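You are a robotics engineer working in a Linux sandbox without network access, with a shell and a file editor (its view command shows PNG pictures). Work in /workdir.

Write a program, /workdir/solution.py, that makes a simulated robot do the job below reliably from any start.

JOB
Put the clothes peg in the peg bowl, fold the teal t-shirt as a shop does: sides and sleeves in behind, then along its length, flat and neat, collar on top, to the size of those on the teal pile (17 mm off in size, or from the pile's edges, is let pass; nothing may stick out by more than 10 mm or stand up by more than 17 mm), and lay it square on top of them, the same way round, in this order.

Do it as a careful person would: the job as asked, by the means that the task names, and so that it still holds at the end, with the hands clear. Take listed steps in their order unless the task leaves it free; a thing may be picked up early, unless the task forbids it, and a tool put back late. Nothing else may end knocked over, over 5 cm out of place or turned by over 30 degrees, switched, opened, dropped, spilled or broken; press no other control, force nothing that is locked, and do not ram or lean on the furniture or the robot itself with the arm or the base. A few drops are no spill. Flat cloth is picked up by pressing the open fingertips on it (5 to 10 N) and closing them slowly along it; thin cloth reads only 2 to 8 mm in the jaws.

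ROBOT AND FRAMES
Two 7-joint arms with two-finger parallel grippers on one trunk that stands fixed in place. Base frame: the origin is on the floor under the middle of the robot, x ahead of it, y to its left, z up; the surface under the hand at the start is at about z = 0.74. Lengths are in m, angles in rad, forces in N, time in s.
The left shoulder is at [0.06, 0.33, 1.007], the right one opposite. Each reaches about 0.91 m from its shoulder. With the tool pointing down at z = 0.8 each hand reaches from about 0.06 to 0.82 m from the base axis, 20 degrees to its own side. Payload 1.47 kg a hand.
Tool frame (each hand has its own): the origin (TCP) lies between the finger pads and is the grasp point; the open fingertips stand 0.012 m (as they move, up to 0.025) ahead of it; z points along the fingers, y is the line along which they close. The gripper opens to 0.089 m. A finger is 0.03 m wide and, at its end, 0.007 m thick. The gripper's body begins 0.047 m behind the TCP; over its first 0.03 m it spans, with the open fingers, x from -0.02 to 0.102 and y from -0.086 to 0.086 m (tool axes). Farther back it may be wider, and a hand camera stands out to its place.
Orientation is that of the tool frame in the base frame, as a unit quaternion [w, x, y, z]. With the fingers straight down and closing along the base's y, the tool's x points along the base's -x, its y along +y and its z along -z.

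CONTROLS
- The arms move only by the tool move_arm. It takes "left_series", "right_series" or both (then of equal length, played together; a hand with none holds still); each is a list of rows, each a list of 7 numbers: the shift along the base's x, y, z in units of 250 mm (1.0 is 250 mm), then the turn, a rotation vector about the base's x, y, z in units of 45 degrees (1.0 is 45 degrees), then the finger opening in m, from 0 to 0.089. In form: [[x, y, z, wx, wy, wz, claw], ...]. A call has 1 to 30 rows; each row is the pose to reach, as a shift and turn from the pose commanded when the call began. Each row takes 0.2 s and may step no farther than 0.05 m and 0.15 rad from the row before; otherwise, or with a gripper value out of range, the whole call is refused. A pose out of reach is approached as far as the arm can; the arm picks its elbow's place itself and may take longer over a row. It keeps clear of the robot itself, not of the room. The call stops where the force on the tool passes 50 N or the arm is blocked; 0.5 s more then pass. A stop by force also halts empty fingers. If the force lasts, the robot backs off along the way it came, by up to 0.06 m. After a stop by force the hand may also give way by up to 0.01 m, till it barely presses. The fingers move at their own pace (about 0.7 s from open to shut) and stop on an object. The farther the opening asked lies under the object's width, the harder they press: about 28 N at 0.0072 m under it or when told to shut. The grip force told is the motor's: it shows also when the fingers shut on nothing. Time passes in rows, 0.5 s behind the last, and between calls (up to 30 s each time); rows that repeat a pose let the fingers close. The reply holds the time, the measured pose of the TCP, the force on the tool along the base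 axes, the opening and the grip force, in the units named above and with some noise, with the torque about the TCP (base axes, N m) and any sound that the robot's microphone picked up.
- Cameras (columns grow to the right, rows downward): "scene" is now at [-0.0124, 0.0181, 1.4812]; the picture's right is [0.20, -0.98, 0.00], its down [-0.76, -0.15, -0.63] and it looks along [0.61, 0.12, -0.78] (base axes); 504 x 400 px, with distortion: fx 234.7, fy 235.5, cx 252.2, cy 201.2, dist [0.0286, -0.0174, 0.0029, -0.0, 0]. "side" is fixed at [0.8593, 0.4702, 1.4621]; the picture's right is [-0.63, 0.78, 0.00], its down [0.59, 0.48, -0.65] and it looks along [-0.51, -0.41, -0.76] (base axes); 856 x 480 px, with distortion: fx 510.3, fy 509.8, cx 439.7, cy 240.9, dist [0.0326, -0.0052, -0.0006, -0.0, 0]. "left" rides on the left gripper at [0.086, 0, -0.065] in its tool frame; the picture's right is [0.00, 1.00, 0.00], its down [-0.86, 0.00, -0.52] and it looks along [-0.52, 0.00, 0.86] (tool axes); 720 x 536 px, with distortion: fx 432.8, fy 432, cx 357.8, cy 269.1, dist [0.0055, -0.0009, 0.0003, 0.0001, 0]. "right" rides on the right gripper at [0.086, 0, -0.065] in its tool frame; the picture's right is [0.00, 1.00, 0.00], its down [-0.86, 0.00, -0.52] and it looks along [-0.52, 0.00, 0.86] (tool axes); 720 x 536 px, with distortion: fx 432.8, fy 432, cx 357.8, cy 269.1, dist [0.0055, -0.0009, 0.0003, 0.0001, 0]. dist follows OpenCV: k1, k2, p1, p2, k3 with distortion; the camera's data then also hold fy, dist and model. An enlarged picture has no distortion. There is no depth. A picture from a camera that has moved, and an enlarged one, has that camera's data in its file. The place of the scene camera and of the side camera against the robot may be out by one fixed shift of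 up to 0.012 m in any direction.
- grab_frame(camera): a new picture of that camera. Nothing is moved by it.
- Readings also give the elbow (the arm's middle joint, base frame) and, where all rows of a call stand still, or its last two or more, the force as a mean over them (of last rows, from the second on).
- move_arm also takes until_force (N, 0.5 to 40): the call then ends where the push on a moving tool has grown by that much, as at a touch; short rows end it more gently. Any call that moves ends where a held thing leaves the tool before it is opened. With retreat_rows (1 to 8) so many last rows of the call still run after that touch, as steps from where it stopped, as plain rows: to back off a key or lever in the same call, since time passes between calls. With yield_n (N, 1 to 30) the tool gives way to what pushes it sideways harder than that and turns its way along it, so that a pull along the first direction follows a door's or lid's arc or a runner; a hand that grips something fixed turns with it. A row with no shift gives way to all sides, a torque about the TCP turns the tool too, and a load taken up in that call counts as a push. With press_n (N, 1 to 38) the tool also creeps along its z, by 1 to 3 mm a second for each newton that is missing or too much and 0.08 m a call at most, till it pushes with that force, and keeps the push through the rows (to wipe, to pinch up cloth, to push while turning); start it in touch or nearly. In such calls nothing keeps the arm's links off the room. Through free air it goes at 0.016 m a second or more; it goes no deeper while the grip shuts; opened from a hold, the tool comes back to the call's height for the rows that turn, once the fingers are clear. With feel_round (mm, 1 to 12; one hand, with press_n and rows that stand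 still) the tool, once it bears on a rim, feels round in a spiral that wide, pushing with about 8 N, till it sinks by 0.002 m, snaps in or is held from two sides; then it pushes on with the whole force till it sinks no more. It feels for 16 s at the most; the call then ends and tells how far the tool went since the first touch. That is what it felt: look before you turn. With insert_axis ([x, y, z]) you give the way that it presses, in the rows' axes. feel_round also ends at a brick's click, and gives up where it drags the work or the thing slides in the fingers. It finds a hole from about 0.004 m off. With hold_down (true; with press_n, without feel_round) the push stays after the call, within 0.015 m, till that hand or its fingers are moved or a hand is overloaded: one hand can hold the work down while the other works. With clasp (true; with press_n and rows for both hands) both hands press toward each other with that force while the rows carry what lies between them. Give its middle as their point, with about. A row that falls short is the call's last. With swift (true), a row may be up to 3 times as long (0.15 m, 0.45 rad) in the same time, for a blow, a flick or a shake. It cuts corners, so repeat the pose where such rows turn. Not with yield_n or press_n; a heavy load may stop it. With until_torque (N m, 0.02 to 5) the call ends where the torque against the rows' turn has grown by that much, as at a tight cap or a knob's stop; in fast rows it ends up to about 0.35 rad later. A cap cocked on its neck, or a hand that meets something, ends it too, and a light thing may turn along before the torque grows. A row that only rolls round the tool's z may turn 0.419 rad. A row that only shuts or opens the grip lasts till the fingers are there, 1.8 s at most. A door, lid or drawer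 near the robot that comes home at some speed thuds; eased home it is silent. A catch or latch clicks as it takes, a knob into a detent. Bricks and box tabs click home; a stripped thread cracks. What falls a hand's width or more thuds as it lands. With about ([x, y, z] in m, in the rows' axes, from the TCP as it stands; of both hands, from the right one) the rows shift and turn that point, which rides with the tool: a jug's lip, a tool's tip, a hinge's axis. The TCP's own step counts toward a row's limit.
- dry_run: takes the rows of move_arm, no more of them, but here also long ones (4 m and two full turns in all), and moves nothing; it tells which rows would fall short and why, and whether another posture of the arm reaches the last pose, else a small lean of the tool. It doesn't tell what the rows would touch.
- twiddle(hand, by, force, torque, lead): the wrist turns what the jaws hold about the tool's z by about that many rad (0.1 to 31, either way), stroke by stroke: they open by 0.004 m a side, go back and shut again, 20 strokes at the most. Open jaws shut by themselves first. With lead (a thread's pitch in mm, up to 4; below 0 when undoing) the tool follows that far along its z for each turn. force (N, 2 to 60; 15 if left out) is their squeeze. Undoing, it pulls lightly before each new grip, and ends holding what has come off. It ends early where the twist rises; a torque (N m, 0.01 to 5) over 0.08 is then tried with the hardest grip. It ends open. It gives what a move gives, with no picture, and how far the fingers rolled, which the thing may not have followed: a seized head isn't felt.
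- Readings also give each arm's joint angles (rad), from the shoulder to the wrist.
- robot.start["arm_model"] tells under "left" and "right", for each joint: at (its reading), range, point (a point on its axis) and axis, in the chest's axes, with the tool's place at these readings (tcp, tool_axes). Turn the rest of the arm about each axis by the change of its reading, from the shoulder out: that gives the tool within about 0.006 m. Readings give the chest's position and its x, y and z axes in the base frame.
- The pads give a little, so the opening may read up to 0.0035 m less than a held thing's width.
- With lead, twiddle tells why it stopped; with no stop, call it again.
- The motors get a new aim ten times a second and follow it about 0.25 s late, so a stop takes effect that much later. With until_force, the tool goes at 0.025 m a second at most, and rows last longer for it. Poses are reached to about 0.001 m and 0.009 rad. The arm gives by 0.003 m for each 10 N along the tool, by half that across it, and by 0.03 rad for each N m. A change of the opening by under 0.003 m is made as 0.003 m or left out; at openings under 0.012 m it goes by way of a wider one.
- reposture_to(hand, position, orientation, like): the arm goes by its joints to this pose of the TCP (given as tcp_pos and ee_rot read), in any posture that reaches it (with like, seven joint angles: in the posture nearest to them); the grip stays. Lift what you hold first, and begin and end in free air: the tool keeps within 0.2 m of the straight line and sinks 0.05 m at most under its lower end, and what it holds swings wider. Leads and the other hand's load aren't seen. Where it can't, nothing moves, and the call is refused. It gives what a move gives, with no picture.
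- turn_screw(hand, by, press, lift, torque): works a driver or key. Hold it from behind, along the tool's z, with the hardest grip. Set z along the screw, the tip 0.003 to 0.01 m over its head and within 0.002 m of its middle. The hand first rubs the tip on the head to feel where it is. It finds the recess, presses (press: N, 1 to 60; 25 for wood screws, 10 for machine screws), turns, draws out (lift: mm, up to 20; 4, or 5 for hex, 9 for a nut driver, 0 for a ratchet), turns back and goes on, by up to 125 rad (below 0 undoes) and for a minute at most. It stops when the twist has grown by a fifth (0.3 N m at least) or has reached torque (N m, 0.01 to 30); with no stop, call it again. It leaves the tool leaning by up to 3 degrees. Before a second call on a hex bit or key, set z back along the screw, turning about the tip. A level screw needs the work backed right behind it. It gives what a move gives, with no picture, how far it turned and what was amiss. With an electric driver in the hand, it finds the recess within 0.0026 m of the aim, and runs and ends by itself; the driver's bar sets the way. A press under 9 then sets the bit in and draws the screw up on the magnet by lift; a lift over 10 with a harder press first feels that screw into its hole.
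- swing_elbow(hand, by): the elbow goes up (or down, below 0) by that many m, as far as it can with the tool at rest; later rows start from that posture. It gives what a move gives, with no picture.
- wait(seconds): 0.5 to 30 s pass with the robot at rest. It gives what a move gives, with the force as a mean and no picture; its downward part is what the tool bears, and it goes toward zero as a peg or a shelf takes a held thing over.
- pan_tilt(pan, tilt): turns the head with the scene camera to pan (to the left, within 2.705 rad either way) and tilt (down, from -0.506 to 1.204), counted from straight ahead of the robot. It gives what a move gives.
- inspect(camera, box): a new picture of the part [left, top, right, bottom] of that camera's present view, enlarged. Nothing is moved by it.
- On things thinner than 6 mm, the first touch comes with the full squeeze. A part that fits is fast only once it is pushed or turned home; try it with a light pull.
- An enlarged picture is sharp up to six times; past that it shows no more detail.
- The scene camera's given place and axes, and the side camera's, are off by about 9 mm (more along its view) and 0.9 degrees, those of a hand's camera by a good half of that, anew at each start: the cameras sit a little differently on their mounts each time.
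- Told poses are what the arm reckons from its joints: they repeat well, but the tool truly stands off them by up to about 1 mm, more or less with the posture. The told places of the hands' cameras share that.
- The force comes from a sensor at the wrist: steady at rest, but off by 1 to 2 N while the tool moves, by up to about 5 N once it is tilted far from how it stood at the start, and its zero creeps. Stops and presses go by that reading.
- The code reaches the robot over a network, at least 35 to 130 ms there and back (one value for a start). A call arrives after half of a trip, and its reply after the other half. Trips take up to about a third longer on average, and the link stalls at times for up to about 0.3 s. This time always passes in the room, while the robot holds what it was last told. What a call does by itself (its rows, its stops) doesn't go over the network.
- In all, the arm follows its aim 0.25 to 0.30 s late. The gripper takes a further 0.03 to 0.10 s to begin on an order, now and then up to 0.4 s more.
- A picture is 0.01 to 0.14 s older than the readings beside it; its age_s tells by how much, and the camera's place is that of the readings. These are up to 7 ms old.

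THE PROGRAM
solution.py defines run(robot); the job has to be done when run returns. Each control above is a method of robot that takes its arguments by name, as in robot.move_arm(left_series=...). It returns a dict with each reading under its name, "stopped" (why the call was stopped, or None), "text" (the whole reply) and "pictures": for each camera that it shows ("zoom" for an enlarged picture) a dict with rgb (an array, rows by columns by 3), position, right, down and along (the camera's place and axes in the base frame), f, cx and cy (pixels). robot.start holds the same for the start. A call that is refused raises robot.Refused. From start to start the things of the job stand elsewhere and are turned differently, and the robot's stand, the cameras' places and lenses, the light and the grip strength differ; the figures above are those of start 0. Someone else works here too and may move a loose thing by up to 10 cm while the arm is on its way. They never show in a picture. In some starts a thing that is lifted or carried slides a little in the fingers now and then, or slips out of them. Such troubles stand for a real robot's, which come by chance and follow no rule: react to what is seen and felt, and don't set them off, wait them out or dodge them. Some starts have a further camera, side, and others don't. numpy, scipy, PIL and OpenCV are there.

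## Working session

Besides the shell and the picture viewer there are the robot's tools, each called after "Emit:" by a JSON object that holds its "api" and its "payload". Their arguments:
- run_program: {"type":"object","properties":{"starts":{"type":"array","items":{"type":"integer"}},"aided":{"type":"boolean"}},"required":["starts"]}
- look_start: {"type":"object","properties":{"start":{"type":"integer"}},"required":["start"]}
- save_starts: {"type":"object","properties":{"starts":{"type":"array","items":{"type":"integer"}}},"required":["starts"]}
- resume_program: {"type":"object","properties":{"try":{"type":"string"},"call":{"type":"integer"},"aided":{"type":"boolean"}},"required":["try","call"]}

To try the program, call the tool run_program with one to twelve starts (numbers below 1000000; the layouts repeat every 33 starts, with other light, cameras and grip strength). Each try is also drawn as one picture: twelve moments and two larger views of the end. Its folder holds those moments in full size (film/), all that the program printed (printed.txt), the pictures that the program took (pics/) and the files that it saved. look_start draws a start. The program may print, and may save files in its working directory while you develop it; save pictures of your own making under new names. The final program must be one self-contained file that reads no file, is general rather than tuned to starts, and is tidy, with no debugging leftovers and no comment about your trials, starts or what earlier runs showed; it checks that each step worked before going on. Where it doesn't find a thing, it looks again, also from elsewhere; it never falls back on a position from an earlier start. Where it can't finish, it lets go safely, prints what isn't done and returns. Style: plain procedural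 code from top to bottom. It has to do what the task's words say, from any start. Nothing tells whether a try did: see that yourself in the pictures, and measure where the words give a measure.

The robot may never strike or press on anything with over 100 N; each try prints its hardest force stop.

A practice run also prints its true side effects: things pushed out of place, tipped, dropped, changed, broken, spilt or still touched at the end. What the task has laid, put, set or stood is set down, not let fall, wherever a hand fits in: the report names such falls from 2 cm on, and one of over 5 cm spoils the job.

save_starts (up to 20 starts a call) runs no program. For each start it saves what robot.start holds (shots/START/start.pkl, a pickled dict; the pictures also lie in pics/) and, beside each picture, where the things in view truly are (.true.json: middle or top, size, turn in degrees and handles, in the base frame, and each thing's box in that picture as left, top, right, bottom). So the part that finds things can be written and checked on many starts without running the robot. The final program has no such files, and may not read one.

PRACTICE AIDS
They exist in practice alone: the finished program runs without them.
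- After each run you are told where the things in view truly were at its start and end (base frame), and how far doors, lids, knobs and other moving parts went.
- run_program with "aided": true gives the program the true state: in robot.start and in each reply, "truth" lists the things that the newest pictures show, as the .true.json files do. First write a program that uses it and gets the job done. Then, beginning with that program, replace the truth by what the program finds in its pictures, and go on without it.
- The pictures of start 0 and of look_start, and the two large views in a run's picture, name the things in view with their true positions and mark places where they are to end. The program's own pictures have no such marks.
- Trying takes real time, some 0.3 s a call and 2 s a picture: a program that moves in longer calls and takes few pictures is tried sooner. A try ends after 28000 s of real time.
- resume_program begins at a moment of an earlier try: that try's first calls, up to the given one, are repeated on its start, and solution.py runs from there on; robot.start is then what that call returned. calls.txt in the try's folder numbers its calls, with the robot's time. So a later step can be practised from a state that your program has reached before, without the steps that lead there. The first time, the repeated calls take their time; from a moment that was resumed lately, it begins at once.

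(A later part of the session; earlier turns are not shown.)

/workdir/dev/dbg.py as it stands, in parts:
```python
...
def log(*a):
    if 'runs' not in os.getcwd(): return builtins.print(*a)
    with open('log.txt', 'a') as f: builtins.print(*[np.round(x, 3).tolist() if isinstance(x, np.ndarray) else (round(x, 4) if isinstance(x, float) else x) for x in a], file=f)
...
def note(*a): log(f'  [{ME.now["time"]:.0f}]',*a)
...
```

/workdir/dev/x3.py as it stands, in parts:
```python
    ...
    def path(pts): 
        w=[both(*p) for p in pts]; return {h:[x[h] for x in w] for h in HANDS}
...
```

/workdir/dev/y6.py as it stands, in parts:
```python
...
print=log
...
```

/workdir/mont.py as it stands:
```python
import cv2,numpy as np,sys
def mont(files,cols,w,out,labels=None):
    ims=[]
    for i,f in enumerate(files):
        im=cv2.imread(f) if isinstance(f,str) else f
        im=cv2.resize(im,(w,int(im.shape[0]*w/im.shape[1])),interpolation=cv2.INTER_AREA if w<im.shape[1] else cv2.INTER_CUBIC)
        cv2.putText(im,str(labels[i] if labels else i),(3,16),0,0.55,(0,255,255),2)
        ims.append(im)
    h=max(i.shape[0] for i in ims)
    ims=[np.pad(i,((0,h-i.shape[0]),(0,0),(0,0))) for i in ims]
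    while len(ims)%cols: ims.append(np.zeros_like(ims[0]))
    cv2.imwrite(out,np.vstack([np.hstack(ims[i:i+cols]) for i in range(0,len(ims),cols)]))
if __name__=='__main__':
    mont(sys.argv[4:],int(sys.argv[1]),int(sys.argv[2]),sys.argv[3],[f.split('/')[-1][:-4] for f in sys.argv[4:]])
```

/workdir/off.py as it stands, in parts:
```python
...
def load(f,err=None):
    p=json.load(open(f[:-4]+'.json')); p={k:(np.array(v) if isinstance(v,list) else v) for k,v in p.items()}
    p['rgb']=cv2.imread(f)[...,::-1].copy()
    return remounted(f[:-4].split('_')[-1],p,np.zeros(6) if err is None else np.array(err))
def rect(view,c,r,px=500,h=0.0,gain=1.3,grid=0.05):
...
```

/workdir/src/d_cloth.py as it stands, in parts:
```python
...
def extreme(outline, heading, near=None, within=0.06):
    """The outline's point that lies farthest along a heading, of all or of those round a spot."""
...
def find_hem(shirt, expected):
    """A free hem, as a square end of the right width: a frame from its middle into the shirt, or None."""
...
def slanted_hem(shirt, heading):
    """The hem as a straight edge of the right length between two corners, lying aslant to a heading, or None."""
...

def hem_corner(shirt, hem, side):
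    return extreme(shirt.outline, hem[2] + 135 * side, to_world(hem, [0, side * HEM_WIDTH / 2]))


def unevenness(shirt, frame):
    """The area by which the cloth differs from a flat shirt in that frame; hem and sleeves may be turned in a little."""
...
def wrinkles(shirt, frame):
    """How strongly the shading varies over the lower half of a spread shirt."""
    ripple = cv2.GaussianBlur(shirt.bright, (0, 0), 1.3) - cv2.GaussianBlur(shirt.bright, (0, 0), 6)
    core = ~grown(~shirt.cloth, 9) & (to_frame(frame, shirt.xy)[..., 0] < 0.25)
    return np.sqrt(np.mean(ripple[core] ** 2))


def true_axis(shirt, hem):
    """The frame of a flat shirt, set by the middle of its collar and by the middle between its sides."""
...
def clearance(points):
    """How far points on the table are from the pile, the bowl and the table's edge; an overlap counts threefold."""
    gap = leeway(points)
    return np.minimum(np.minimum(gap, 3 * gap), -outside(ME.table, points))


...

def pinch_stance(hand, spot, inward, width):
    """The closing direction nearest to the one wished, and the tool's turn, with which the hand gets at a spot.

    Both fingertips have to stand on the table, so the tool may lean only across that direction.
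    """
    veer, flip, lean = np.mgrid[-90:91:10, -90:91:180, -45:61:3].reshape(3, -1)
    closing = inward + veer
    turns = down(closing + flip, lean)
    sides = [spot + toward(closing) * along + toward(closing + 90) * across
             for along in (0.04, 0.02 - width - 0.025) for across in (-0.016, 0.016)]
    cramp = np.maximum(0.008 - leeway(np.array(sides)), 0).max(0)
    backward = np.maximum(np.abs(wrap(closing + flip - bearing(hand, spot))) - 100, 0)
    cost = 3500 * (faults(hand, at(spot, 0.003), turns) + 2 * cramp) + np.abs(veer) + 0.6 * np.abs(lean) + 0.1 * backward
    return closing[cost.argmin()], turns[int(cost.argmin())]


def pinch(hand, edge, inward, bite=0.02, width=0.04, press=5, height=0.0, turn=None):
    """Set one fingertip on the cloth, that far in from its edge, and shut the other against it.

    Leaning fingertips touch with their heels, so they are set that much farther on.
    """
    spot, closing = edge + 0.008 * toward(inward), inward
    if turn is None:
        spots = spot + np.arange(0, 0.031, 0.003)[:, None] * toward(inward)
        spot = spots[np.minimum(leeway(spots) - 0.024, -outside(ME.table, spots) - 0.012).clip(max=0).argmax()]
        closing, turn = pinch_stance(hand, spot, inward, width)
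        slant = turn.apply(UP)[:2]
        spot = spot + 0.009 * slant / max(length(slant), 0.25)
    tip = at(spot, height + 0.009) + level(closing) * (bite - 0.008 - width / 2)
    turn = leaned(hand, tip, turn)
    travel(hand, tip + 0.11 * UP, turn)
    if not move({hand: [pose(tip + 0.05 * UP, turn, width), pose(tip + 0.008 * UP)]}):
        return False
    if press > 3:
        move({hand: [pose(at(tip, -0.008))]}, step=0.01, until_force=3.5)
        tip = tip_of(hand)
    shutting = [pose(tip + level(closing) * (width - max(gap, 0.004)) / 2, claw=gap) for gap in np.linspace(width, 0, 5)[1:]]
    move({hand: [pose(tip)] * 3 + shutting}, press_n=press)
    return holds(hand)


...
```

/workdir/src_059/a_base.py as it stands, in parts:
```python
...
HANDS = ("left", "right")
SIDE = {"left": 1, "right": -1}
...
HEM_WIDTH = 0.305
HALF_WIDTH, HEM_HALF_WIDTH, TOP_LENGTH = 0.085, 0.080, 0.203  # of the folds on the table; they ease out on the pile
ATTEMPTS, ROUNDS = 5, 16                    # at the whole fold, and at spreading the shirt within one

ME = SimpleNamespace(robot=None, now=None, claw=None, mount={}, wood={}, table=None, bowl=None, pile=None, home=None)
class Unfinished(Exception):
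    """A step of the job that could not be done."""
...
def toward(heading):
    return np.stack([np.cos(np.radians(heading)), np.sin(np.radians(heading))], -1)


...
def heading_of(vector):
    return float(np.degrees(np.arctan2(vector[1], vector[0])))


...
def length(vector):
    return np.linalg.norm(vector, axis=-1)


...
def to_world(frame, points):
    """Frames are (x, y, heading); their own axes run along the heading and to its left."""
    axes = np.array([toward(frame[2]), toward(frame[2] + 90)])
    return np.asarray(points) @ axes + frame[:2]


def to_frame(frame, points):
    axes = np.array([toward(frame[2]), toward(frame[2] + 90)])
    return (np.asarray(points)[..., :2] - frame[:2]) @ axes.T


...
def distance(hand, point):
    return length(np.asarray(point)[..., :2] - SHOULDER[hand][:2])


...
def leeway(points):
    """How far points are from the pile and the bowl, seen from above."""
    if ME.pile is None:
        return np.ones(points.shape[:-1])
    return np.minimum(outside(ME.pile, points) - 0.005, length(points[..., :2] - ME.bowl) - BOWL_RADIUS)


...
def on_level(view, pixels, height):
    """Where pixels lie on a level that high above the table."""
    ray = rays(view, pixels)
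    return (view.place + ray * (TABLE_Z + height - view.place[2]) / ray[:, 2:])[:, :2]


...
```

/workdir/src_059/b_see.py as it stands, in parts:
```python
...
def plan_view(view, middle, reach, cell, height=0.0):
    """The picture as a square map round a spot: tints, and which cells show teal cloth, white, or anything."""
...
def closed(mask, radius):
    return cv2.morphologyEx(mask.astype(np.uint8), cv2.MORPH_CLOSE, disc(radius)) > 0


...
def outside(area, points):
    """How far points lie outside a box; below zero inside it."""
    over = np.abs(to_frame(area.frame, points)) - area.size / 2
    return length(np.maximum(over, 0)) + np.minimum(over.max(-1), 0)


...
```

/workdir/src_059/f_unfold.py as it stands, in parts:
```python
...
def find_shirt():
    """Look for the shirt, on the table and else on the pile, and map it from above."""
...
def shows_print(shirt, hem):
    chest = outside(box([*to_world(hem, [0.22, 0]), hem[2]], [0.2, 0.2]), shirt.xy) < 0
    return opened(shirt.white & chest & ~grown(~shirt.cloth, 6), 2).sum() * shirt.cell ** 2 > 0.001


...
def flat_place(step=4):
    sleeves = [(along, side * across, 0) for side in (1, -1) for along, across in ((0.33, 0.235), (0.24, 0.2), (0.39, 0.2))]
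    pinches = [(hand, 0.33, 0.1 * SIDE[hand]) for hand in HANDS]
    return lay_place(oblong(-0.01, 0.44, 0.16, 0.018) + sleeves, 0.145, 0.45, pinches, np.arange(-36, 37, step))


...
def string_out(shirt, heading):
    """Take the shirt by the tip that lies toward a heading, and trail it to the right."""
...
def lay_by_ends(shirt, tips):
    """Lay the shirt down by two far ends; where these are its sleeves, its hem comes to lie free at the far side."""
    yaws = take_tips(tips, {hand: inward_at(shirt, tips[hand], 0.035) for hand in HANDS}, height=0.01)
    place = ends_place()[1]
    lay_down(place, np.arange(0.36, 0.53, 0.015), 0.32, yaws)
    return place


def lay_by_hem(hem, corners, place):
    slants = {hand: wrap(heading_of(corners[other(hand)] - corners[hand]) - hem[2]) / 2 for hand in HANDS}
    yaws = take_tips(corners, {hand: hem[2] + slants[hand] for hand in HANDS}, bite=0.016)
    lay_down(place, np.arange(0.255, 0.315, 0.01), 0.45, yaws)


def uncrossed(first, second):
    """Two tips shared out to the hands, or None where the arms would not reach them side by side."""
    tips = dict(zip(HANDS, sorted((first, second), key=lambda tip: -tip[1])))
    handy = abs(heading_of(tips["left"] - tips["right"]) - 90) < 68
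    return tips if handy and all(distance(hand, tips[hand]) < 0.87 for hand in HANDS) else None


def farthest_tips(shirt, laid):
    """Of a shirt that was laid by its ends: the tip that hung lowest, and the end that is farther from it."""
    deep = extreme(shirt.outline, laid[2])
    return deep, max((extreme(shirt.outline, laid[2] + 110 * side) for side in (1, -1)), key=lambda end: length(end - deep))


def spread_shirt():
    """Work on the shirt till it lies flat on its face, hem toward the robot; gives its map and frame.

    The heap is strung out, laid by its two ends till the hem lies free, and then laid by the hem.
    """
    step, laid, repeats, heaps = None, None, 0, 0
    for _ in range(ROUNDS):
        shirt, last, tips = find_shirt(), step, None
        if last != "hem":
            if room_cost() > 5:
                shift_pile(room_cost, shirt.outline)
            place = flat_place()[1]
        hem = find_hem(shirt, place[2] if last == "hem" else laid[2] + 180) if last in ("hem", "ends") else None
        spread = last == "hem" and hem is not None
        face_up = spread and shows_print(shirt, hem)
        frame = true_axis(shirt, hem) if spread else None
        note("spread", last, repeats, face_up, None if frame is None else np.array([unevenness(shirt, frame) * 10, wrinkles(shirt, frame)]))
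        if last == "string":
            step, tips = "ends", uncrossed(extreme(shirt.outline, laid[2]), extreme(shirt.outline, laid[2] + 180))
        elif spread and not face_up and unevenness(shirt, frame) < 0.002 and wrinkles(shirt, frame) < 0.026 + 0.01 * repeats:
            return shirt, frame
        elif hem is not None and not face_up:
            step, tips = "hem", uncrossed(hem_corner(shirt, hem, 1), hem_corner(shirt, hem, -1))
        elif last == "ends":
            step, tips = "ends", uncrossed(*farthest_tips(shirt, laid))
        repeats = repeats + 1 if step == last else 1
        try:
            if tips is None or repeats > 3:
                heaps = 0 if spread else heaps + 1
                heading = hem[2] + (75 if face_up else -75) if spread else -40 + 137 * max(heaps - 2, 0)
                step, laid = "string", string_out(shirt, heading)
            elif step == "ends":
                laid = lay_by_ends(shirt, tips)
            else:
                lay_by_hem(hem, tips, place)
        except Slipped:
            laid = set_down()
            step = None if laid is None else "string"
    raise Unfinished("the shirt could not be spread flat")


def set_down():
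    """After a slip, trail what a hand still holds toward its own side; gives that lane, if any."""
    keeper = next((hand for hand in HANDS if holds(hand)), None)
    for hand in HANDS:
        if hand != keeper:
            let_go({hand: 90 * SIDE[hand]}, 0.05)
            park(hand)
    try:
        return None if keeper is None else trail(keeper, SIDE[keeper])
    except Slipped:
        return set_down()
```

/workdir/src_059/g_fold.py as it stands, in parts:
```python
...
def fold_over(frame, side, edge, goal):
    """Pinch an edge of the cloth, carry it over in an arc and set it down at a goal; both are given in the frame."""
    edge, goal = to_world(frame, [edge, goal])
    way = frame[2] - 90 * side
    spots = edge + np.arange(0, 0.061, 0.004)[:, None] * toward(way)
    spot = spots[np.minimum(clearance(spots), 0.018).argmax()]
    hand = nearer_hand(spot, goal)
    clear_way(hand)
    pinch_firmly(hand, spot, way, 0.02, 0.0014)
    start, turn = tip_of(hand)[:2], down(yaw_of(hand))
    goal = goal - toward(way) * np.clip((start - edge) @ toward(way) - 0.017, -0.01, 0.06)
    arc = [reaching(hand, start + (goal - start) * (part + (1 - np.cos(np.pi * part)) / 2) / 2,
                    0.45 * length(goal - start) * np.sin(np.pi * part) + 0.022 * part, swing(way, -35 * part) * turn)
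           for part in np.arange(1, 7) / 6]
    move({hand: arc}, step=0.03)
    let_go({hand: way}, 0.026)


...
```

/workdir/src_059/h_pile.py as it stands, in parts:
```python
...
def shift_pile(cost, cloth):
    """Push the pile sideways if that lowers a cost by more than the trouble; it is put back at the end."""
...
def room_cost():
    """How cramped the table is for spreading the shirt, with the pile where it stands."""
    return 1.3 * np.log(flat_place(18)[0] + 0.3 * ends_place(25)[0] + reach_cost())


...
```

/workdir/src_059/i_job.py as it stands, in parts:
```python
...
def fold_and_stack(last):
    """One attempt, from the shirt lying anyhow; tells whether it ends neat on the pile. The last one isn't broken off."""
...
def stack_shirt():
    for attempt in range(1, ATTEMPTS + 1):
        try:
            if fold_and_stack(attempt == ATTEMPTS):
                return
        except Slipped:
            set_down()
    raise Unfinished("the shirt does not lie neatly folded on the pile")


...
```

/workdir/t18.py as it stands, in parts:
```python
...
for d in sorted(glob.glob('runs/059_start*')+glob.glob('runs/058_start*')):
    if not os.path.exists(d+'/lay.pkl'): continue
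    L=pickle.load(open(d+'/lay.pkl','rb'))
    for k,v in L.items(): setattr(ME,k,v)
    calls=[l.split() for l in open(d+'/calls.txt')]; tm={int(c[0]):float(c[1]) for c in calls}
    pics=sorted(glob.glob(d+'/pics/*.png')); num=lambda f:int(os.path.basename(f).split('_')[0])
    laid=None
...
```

View /workdir/v/a.png

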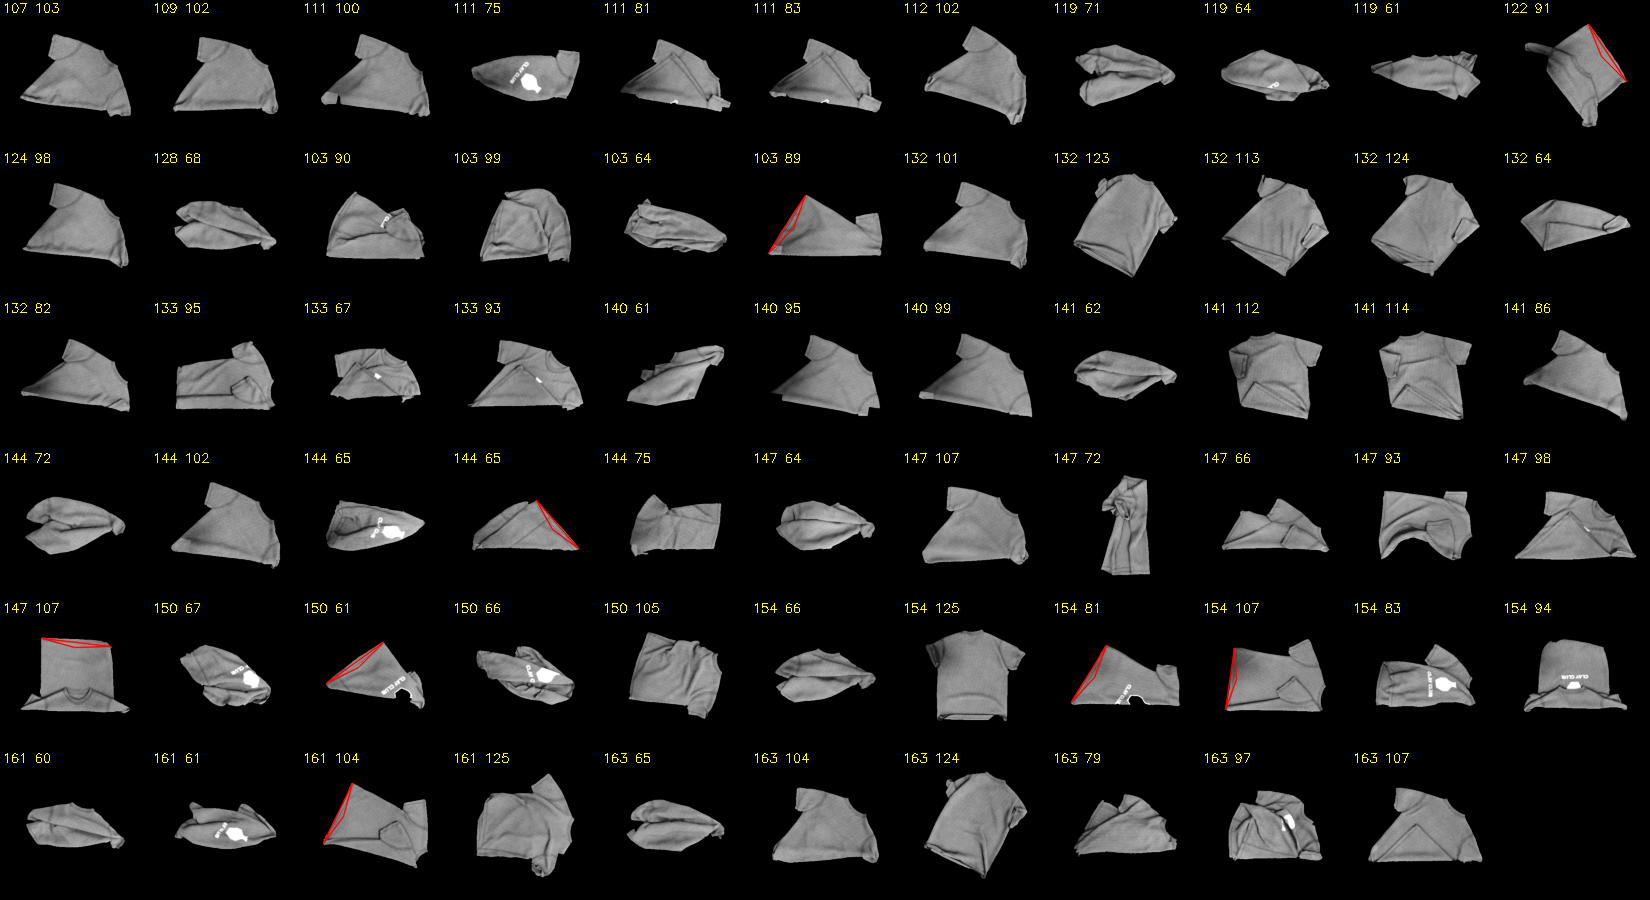

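```bash
cd /workdir; for s in 103 132 133 140 141 144 150 154 157 161 163; do echo -n "$s "; grep -E "^END a" runs/059_start$s/log.txt | cut -d' ' -f3- | tr -d ' '; done; grep -E "\] over" runs/059_start*/log.txt | sed 's/runs.059_start//; s/.log.txt//' | python3 -c "
import sys,re
for l in sys.stdin:
    r=[eval(x) for x in re.findall(r'\[[-\d., ]+,[-\d., ]+\]',l)]; print(l[:3],[round(max(x)*1000) for x in r],end='; ')
"; python3 - <<'E'
import pickle
print(pickle.load(open('/workdir/runs/059_start163/enda.pkl','rb'))['truth'])
E
```

```text
103 corners[[-99,89],[-100,-85],[90,-92],[106,63]]own[[111,44],[94,-55],[15,49],[-12,-24]]neck[97,-7]top0.813pile([2,-1],-83.0)
132 corners[[-102,79],[-110,-92],[68,-100],[96,71]]own[[83,51],[77,-39],[19,22],[15,1]]neck[97,-8]top0.82pile([2,0],-70.0)
133 corners[[-108,-80],[108,-64],[97,88],[-108,77]]own[[88,34],[49,-50],[28,45],[3,-6]]neck[114,2]top0.816pile([3,1],-101.0)
140 corners[[-106,-81],[91,-81],[93,75],[-99,79]]own[[90,46],[87,-37],[1,-5],[33,1]]neck[107,-6]top0.815pile([2,-2],-119.0)
141 corners[[-97,88],[-101,-94],[62,-93],[112,59]]own[[114,41],[90,-38],[-14,9],[-25,-44]]neck[91,-5]top0.817pile([1,-1],-76.0)
144 corners[[-107,-86],[102,-65],[109,41],[-100,80]]own[[94,22],[80,-39],[-4,21],[-23,-43]]neck[99,-11]top0.821pile([2,-1],-90.0)
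150 corners[[-114,58],[-100,-89],[75,-99],[84,95]]own[[95,36],[86,-48],[29,32],[34,-30]]neck[103,-12]top0.82pile([3,-1],-74.0)
154 corners[[-103,-87],[96,-82],[88,73],[-110,83]]own[[68,34],[71,-55],[48,-22],[-26,19]]neck[99,-3]top0.827pile([0,2],-124.0)
157 corners[[-114,-89],[81,-75],[74,79],[-104,91]]own[[73,3],[68,-30],[-1,-52],[-2,1]]neck[93,3]top0.822pile([2,1],-109.0)
161 corners[[-114,78],[-107,-86],[68,-96],[77,91]]own[[83,35],[78,-39],[47,11],[12,-30]]neck[99,15]top0.82pile([2,0],-56.0)
163 corners[[-99,-83],[122,-62],[100,76],[-90,74]]own[[89,25],[56,-51],[5,-29],[47,36]]neck[116,-8]top0.817pile([1,-3],-120.0)
103 [2, 6, 5, 6]; 132 [-2, 9, 4, 5]; 132 [-2, 7, 4, 4]; 132 [-2, 5, 4, 4]; 132 [0, 4, 13, 4]; 132 [0, 5, 2, 5]; 133 [-1, -4, 3, 9]; 140 [-2, 0, 7, 5]; 141 [-1, 8, 7, 5]; 141 [-1, 3, 6, 6]; 144 [-3, 8, 9, 2]; 144 [-3, 3, 2, 2]; 150 [7, 10, 6, 5]; 150 [8, 4, 6, 5]; 150 [6, 4, 7, 5]; 154 [1, 18, 13, 4]; 154 [1, 8, 7, 4]; 154 [1, 4, 6, 4]; 157 [7, 3, 14, 4]; 157 [7, 3, 12, 4]; 157 [5, 4, 9, 4]; 161 [10, 6, 11, 4]; 161 [7, 6, 5, 4]; 163 [8, 5, 3, 12]; 163 [1, 8, 4, 14]; 163 [-1, 3, 4, 14]; 163 [3, -1, 5, 10]; {'name': 'teal t-shirt', 'centre': [0.719, -0.064, 0.795], 'corners': [[0.599, -0.091, 0.783], [0.803, -0.18, 0.789], [0.851, -0.048, 0.793], [0.683, 0.042, 0.796]], 'top_z': 0.817, 'own_corners': [[0.816, -0.087, 0.793], [0.75, -0.138, 0.783], [0.716, -0.094, 0.79], [0.785, -0.058, 0.799]], 'lies_open': 0.27, 'neck': [0.824, -0.13, 0.783]}
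```

```bash
cd /workdir; python3 fin.py 059 330 4 a
```

```text
(no output)
```

View /workdir/v/a.png

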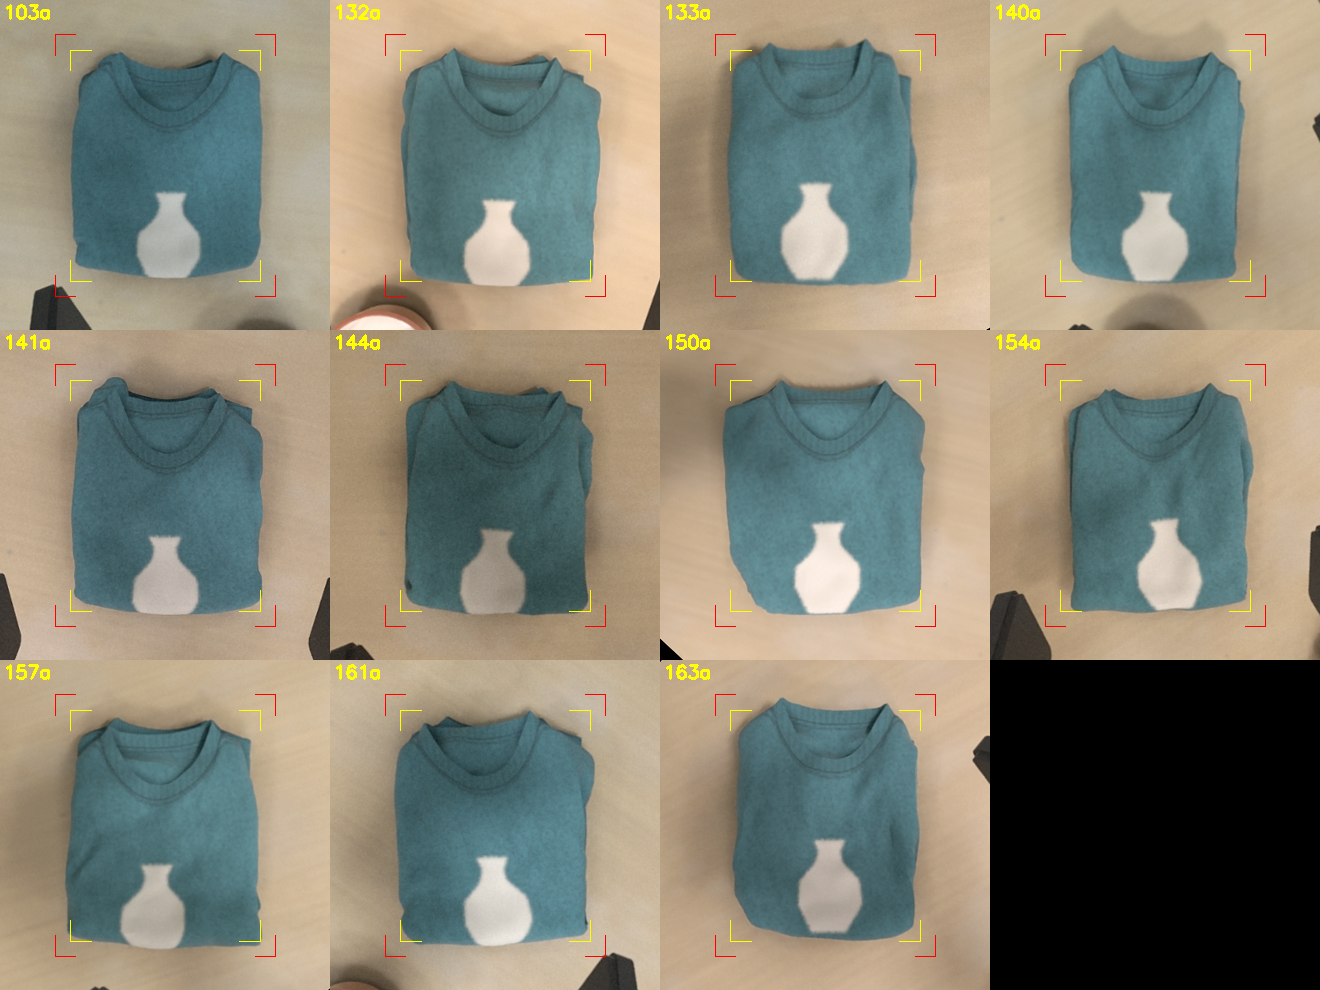

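```bash
cd /workdir; cat > t21.py <<'E'
from off import *
import re
rows=[]
for d in sorted(glob.glob('runs/059_start*')+glob.glob('runs/058_start*')+glob.glob('runs/06*_start*')):
    boxes=[]; cur=None
    if not os.path.exists(d+'/log.txt'): continue
    for l in open(d+'/log.txt'):
        if '] box' in l: v=[float(x) for x in re.findall(r'[-\d.]+',l.split('box')[1])]; boxes.append(v)
        if l.startswith('fold_length') and len(boxes)>1:
            s,p=boxes[-2],boxes[-1]; col=to_world(np.array(s[:3]),[s[3]/2,0]); fo=to_world(np.array(p[:3]),[-p[3]/2,0])
            cur=[s[3]*1000,to_frame(np.array(p[:3]),col)[0]*1000+p[3]*500,p[3]*1000]; near=None
        if l.startswith('lay_on_pile') and cur: cur.append(boxes[-1][3]*1000); first=None
        if '] over' in l and cur and near is None: r=[eval(x) for x in re.findall(r'\[[-\d., ]+,[-\d., ]+\]',l)]; near=np.median(r[2])*1000
        m=re.match(r'END (\w+) .*neck \[(-?\d+)',l)
        if m and cur and len(cur)==4 and near is not None:
            print(d[5:],np.round(cur),'neck',m[2],'near',round(near),'len',int(m[2])+110+round(near)); rows.append(cur+[int(m[2]),near]); cur=None
R=np.array(rows); L=R[:,4]+110+R[:,5]
for k in range(4): print(k,np.corrcoef(R[:,k],L)[0,1].round(2),np.corrcoef(R[:,k],R[:,4])[0,1].round(2))
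print(L.mean(),L.std(),R[:,4].std(),R[:,5].mean(),R[:,5].std(),(L-R[:,1]).mean(),(L-R[:,1]).std())
E
python3 t21.py
```

```text
058_start100 [420. 184. 208. 185.] neck -1 near 14 len 123
058_start101 [438. 190. 222. 226.] neck 99 near 3 len 212
058_start102 [427. 194. 202. 206.] neck 95 near 12 len 217
058_start109 [413. 189. 202. 205.] neck 88 near 11 len 209
058_start111 [412. 182. 192. 200.] neck 91 near 20 len 221
058_start112 [429. 188. 199. 209.] neck 99 near 6 len 215
058_start119 [406. 185. 199. 205.] neck 96 near 4 len 210
058_start122 [414. 176. 205. 207.] neck 95 near 5 len 210
058_start124 [414. 181. 195. 210.] neck 98 near 0 len 208
058_start128 [421. 187. 207. 205.] neck 97 near 4 len 211
059_start103 [420. 191. 217. 220.] neck 97 near 4 len 211
059_start132 [426. 180. 200. 207.] neck 98 near 2 len 210
059_start132 [430. 181. 201. 214.] neck 95 near 7 len 212
059_start133 [436. 200. 225. 219.] neck 114 near 1 len 225
059_start140 [428. 180. 213. 210.] neck 107 near 6 len 223
059_start141 [433. 180. 223. 227.] neck 91 near 3 len 204
059_start144 [434. 179. 227. 223.] neck 99 near 5 len 214
059_start150 [432. 190. 220. 222.] neck 103 near 5 len 218
059_start154 [435. 181. 213. 221.] neck 99 near 11 len 220
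059_start157 [422. 182. 210. 212.] neck 92 near 13 len 215
059_start161 [409. 179. 193. 196.] neck 99 near 8 len 217
059_start163 [432. 180. 211. 215.] neck 117 near 2 len 229
059_start163 [431. 186. 212. 213.] neck 114 near 5 len 229
0 0.21 0.25
1 0.09 0.1
2 0.06 0.13
3 0.53 0.6
211.43478260869566 19.932115415899563 21.696131387928784 6.565217391304348 4.753269693466591 26.79163121982331 20.24528802966152
```

```bash
cd /workdir; cat > t22.py <<'E'
from off import *
import re,off
off.note=lambda *a:None
rows=[]; ims=[]
for d in sorted(glob.glob('runs/059_start*')+glob.glob('runs/058_start*')):
    if not os.path.exists(d+'/lay.pkl'): continue
    L=pickle.load(open(d+'/lay.pkl','rb'))
    for k,v in L.items(): setattr(ME,k,v)
    pics=[f for f in sorted(glob.glob(d+'/pics/*.png')) if f[:-4].endswith(('left','right'))]; cur=None
    tm={int(c.split()[0]):float(c.split()[1]) for c in open(d+'/calls.txt')}
    for l in open(d+'/log.txt'):
        if l.startswith('PILE'): ME.pile.frame=np.array(eval(re.search(r'\[.*?\]',l)[0]))
        if '] box' in l: b=[float(x) for x in re.findall(r'[-\d.]+',l)]; pile=ME.pile.frame
        if l.startswith('lay_on_pile'):
            f=min(pics,key=lambda f:abs(tm.get(int(os.path.basename(f).split('_')[0]),0)-b[0]-0.5)); v=load(f,ME.mount.get(f[:-4].split('_')[-1]))
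            fr=np.array(b[1:4]); c=plan_view(v,fr[:2],0.2,0.001,0.018); loc=to_frame(fr,c.xy); loc[...,0]+=b[4]/2
            w=c.white&(loc[...,0]>-0.005)&(loc[...,0]<0.12)&(np.abs(loc[...,1])<0.07)&ndimage.binary_fill_holes(closed(c.teal,12))
            let=np.percentile(loc[w][:,0],95)*1000 if w.sum()>30 else -1
            im,_=rect(v,fr[:2],0.15,200,0.018,grid=0); cur=[let,b[4]*1000,max(distance(h,to_world(ME.pile.frame,[0.12,0.062*SIDE[h]])) for h in HANDS)*1000]; near=None
        if '] over' in l and cur and near is None: r=[eval(x) for x in re.findall(r'\[[-\d., ]+,[-\d., ]+\]',l)]; near=np.median(r[2])*1000
        m=re.match(r'END (\w+) .*neck \[(-?\d+)',l)
        if m and cur and near is not None:
            if int(m[2])>50:
                rows.append(cur+[int(m[2]),near]); cv2.putText(im,f'{d[-3:]} {let:.0f} n{m[2]} L{int(m[2])+110+near:.0f}',(2,14),0,0.5,(0,255,255),1); ims.append((int(m[2])+near,im))
            cur=None
R=np.array(rows); L=R[:,3]+110+R[:,4]
for k in range(3): print(k,np.corrcoef(R[:,k],L)[0,1].round(2),np.corrcoef(R[:,k],R[:,3])[0,1].round(2))
print(np.round(R[np.argsort(L)]).astype(int).tolist())
ims=[i for _,i in sorted(ims,key=lambda t:t[0])]; ims+=[ims[0]*0]*(-len(ims)%8)
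cv2.imwrite('v/a.png',np.vstack([np.hstack(ims[i:i+8]) for i in range(0,len(ims),8)]))
E
python3 t22.py
```

```text
0 -0.18 -0.12
1 -0.02 0.23
2 0.19 0.33
[[-1, 227, 870, 91, 3], [-1, 210, 892, 98, 0], [-1, 205, 773, 88, 11], [-1, 205, 940, 96, 4], [-1, 207, 813, 98, 2], [118, 207, 783, 95, 5], [-1, 205, 750, 97, 4], [-1, 220, 738, 97, 4], [-1, 214, 813, 95, 7], [-1, 226, 834, 99, 3], [-1, 223, 881, 99, 5], [-1, 209, 803, 99, 6], [-1, 212, 879, 92, 13], [-1, 206, 721, 95, 12], [-1, 196, 750, 99, 8], [-1, 222, 814, 103, 5], [-1, 221, 668, 99, 11], [-1, 200, 875, 91, 20], [-1, 210, 893, 107, 6], [-1, 219, 888, 114, 1], [-1, 215, 896, 117, 2], [-1, 213, 896, 114, 5]]
```

View /workdir/v/a.png

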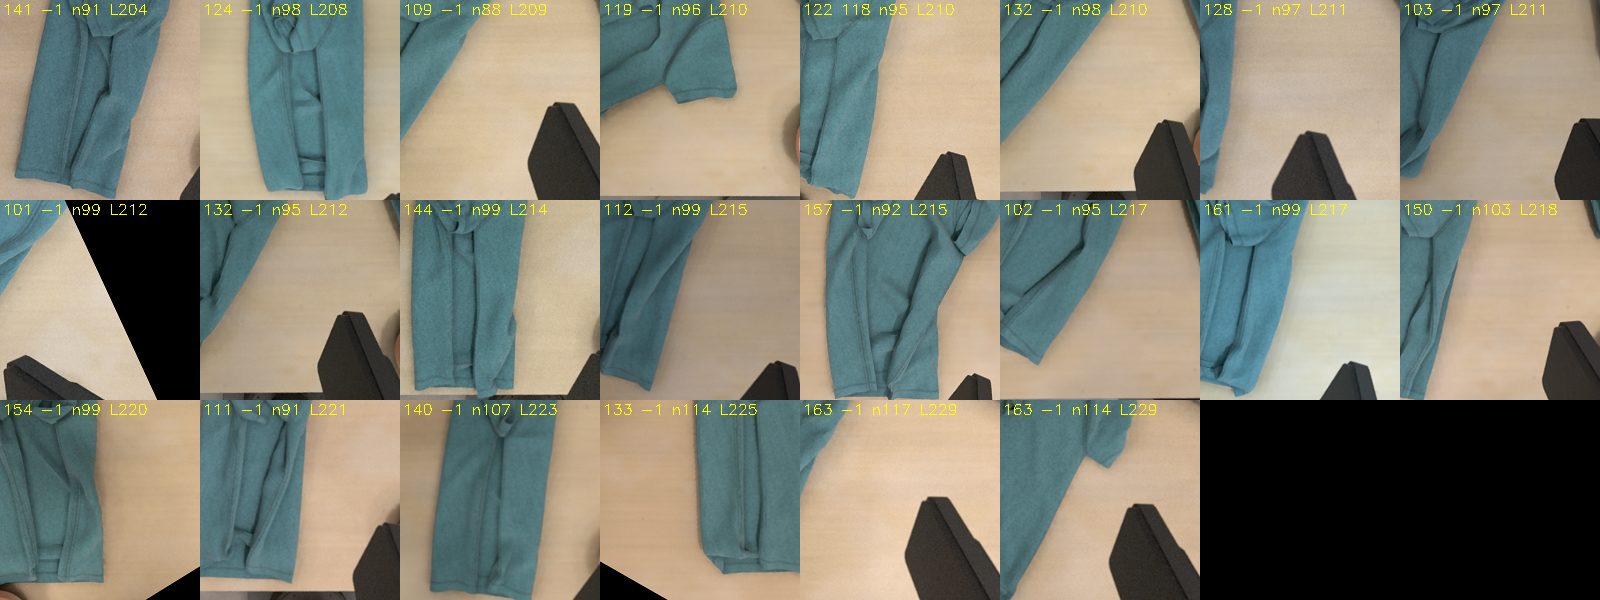

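```bash
cd /workdir; python3 - <<'E'
s=open('t22.py').read()
s=s.replace("f=min(pics,key=lambda f:abs(tm.get(int(os.path.basename(f).split('_')[0]),0)-b[0]-0.5));","f=[f for f in pics if 1.0*b[0]<tm.get(int(os.path.basename(f).split('_')[0]),0)<1.45*b[0] and (lambda v:length(on_level(v,[v.lens[:2,2]],0)[0]-b[1:3])<0.045 and 1.05<v.place[2]<1.16)(load(f))][-1];")
open('t22.py','w').write(s)
E
python3 t22.py; tail -2 runs/059_start103/calls.txt; grep -o "t=[0-9.]*" runs/059_start103/log.txt | tail -1
```

```text
0 -0.63 -0.26
1 -0.02 0.23
2 0.19 0.33
[[54, 227, 870, 91, 3], [49, 210, 892, 98, 0], [44, 205, 773, 88, 11], [49, 205, 940, 96, 4], [45, 207, 813, 98, 2], [47, 207, 783, 95, 5], [47, 205, 750, 97, 4], [48, 220, 738, 97, 4], [43, 214, 813, 95, 7], [56, 226, 834, 99, 3], [52, 223, 881, 99, 5], [44, 209, 803, 99, 6], [44, 212, 879, 92, 13], [47, 206, 721, 95, 12], [44, 196, 750, 99, 8], [41, 222, 814, 103, 5], [46, 221, 668, 99, 11], [35, 200, 875, 91, 20], [41, 210, 893, 107, 6], [42, 219, 888, 114, 1], [44, 215, 896, 117, 2], [40, 213, 896, 114, 5]]
595 1093.2 s reposture_to
596 1096.3 s reposture_to
t=1090.4
```

View /workdir/v/a.png

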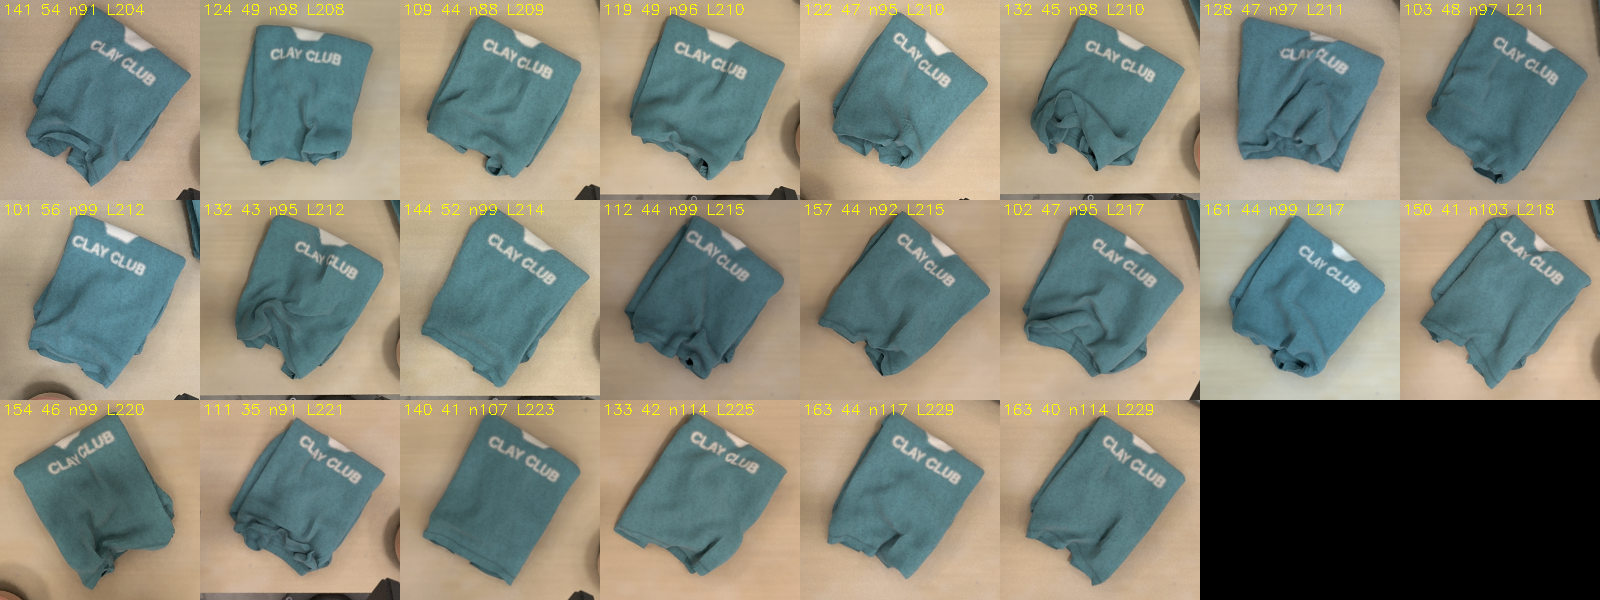

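```bash
cd /workdir; python3 - <<'E'
def sub(p,a,b):
    s=open(p).read(); assert s.count(a)==1,(p,a,s.count(a)); open(p,'w').write(s.replace(a,b))
sub('src/a_base.py','''ATTEMPTS, ROUNDS = 5, 16                    # at the whole fold, and at spreading the shirt within one''',
'''LAST_ATTEMPT_AT, GIVE_UP_AT = 2400, 4000    # by the robot's clock''')
sub('src/a_base.py','0.085, 0.080, 0.203','0.085, 0.080, 0.205')
sub('src/d_cloth.py','''        spots = spot + np.arange(0, 0.031, 0.003)[:, None] * toward(inward)
        spot = spots[np.minimum(leeway(spots) - 0.024, -outside(ME.table, spots) - 0.012).clip(max=0).argmax()]
''','''        spot = with_room(spot, inward, 0.03, 0.024)
''')
sub('src/d_cloth.py','''def pinch_stance(hand''','''def with_room(spot, inward, most, room):
    """A spot, moved inward as far as that helps a finger there to keep clear of pile, bowl and the table's edge."""
    steps = np.arange(0, most + 0.001, 0.003)
    spots = spot + steps[:, None] * toward(inward)
    lack = np.maximum(room - leeway(spots), 0.012 + outside(ME.table, spots)).clip(min=0)
    return spots[(lack + 0.2 * steps).argmin()]


def pinch_stance(hand''')
sub('src/g_fold.py','''    spots = edge + np.arange(0, 0.061, 0.004)[:, None] * toward(way)
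    spot = spots[np.minimum(clearance(spots), 0.018).argmax()]
''','''    spot = with_room(edge, way, 0.06, 0.018)
''')
sub('src/f_unfold.py','''    handy = abs(heading_of(tips["left"] - tips["right"]) - 90) < 68
''','''    skew = heading_of(tips["left"] - tips["right"]) - 90
    handy = min(abs(skew), abs(skew - heading_of(first + second) / 2)) < 68
''')
s=open('src/f_unfold.py').read(); a=s.index('def spread_shirt'); b=s.index('def set_down')
s=s[:a]+'''def spread_shirt():
    """Work on the shirt till it lies flat on its face, hem toward the robot; gives its map and frame.

    The heap is strung out, laid by its two ends till the hem lies free, and then laid by the hem.
    """
    step, laid, repeats, heaps = None, None, 0, 0
    while ME.now["time"] < GIVE_UP_AT:
        shirt, last, tips = find_shirt(), step, None
        if last != "hem":
            if room_cost() > 5:
                shift_pile(room_cost, shirt.outline)
            place = flat_place()[1]
        hem = find_hem(shirt, place[2]) if last == "hem" else None
        spread = hem is not None
        if spread:
            frame, face_up = true_axis(shirt, hem), shows_print(shirt, hem)
            uneven = unevenness(shirt, frame)
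            note("spread", last, repeats, face_up, np.array([uneven * 10, wrinkles(shirt, frame)]))
            if not face_up and uneven < 0.0012 and wrinkles(shirt, frame) < 0.026 + 0.01 * repeats:
                return shirt, frame
            if not face_up and uneven < 0.008:
                tips = hem_corners(shirt, hem)
        elif last == "string":
            step, tips = "ends", uncrossed(extreme(shirt.outline, laid[2]), extreme(shirt.outline, laid[2] + 180))
        elif last == "ends":
            hem = find_hem(shirt, laid[2] + 180)
            hem = slanted_hem(shirt, laid[2]) if hem is None else hem
            step, tips = ("ends", uncrossed(*farthest_tips(shirt, laid))) if hem is None else ("hem", hem_corners(shirt, hem))
        note("spread", last, repeats, False, None) if not spread else None
        repeats = repeats + 1 if step == last else 1
        try:
            if tips is None or repeats > 3:
                heaps = 0 if spread else heaps + 1
                heading = hem[2] + (75 if face_up else -75) if spread else -40 + 137 * max(heaps - 2, 0)
                step, laid = "string", string_out(shirt, heading)
            elif step == "ends":
                laid = lay_by_ends(shirt, tips)
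            else:
                lay_by_hem(hem, tips, place)
        except Slipped:
            laid = set_down()
            step = None if laid is None else "string"
    raise Unfinished("the shirt could not be spread flat")


'''+s[b:]
s=s.replace('''def farthest_tips(''','''def hem_corners(shirt, hem):
    return uncrossed(*(extreme(shirt.outline, hem[2] + 135 * side, to_world(hem, [0, side * HEM_WIDTH / 2])) for side in (1, -1)))


def farthest_tips(''')
open('src/f_unfold.py','w').write(s)
sub('src/d_cloth.py','''def hem_corner(shirt, hem, side):
    return extreme(shirt.outline, hem[2] + 135 * side, to_world(hem, [0, side * HEM_WIDTH / 2]))


''','')
sub('src/i_job.py','''    for attempt in range(1, ATTEMPTS + 1):
        try:
            if fold_and_stack(attempt == ATTEMPTS):
                return
        except Slipped:
            set_down()
    raise Unfinished("the shirt does not lie neatly folded on the pile")''','''    while ME.now["time"] < GIVE_UP_AT:
        last = ME.now["time"] > LAST_ATTEMPT_AT
        try:
            if fold_and_stack(last):
                return
            if last:
                break
        except Slipped:
            set_down()
    raise Unfinished("the shirt does not lie neatly folded on the pile")''')
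E
grep -n "hem_corner\b" *.py src/*.py dev/dbg.py | cut -c1-80
```

```text
solution.py:601:def hem_corner(shirt, hem, side):
solution.py:1141:            step, tips = "hem", uncrossed(hem_corner(shirt, hem
t20.py:9:        poly(im,f,[hem_corner(c,h,1),to_world(h,[0.03,0]),hem_corner(c,
t7.py:32:            cv2.line(im,f(hem_corner(chart,hem,1)),f(hem_corner(chart,h
```

```bash
cd /workdir; cat > t23.py <<'E'
from off import *
D=[]
for d in sorted(glob.glob('runs/059_start*')+glob.glob('runs/058_start*')):
  for tag in 'ab':
    if not os.path.exists(d+f'/end{tag}.pkl'): continue
    E=pickle.load(open(d+f'/end{tag}.pkl','rb')); L=pickle.load(open(d+'/lay.pkl','rb'))
    if E.get('lift',0)<0.04: continue
    cam=E['views'][0].camera; pics=sorted(glob.glob(d+f'/pics/*_{cam}.png'),key=lambda f:int(os.path.basename(f).split('_')[0])); vs=[load(f,L['mount'].get(cam)) for f in pics]
    k=[i for i,v in enumerate(vs) if length(v.place-E['views'][0].place)<0.002 and np.array_equal(v.rgb,E['views'][0].rgb)]
    if not k: print(d,'none'); continue
    vs=vs[k[0]-4:k[0]]; P=E['pile']
    loc=[to_frame(P.frame,on_level(v,[v.lens[:2,2]],0)[0]) for v in vs]
    ok=abs(loc[0][1]-0.07)<0.03 and abs(loc[3][0]-0.09)<0.03
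    print(d,tag,ok,round(1000*(E['truth']['top_z']-0.782)))
    if ok: D.append(dict(name=d[-3:]+tag,views=vs,pile=P,top=1000*(E['truth']['top_z']-0.782),wood=L['wood']))
pickle.dump(D,open('tops.pkl','wb'))
E
python3 t23.py | tr '\n' ';'
```

```text
runs/058_start100 a False 62;runs/058_start100 b True 53;runs/058_start101 a False 36;runs/058_start101 b True 32;runs/058_start102 a False 47;runs/058_start102 b True 37;runs/058_start109 a False 39;runs/058_start109 b True 31;runs/058_start111 a False 46;runs/058_start111 b True 41;runs/058_start112 a False 41;runs/058_start112 b True 31;runs/058_start119 a False 44;runs/058_start119 b True 36;runs/058_start122 a False 38;runs/058_start122 b True 30;runs/058_start124 a False 46;runs/058_start128 a False 36;runs/058_start128 b True 31;runs/059_start103 a True 31;runs/059_start132 a True 38;runs/059_start132 b True 36;runs/059_start133 a True 34;runs/059_start140 a True 33;runs/059_start141 a True 35;runs/059_start144 a True 39;runs/059_start150 a True 38;runs/059_start154 a True 45;runs/059_start157 a True 40;runs/059_start161 a True 38;runs/059_start163 a True 35;runs/059_start163 b True 37;
```

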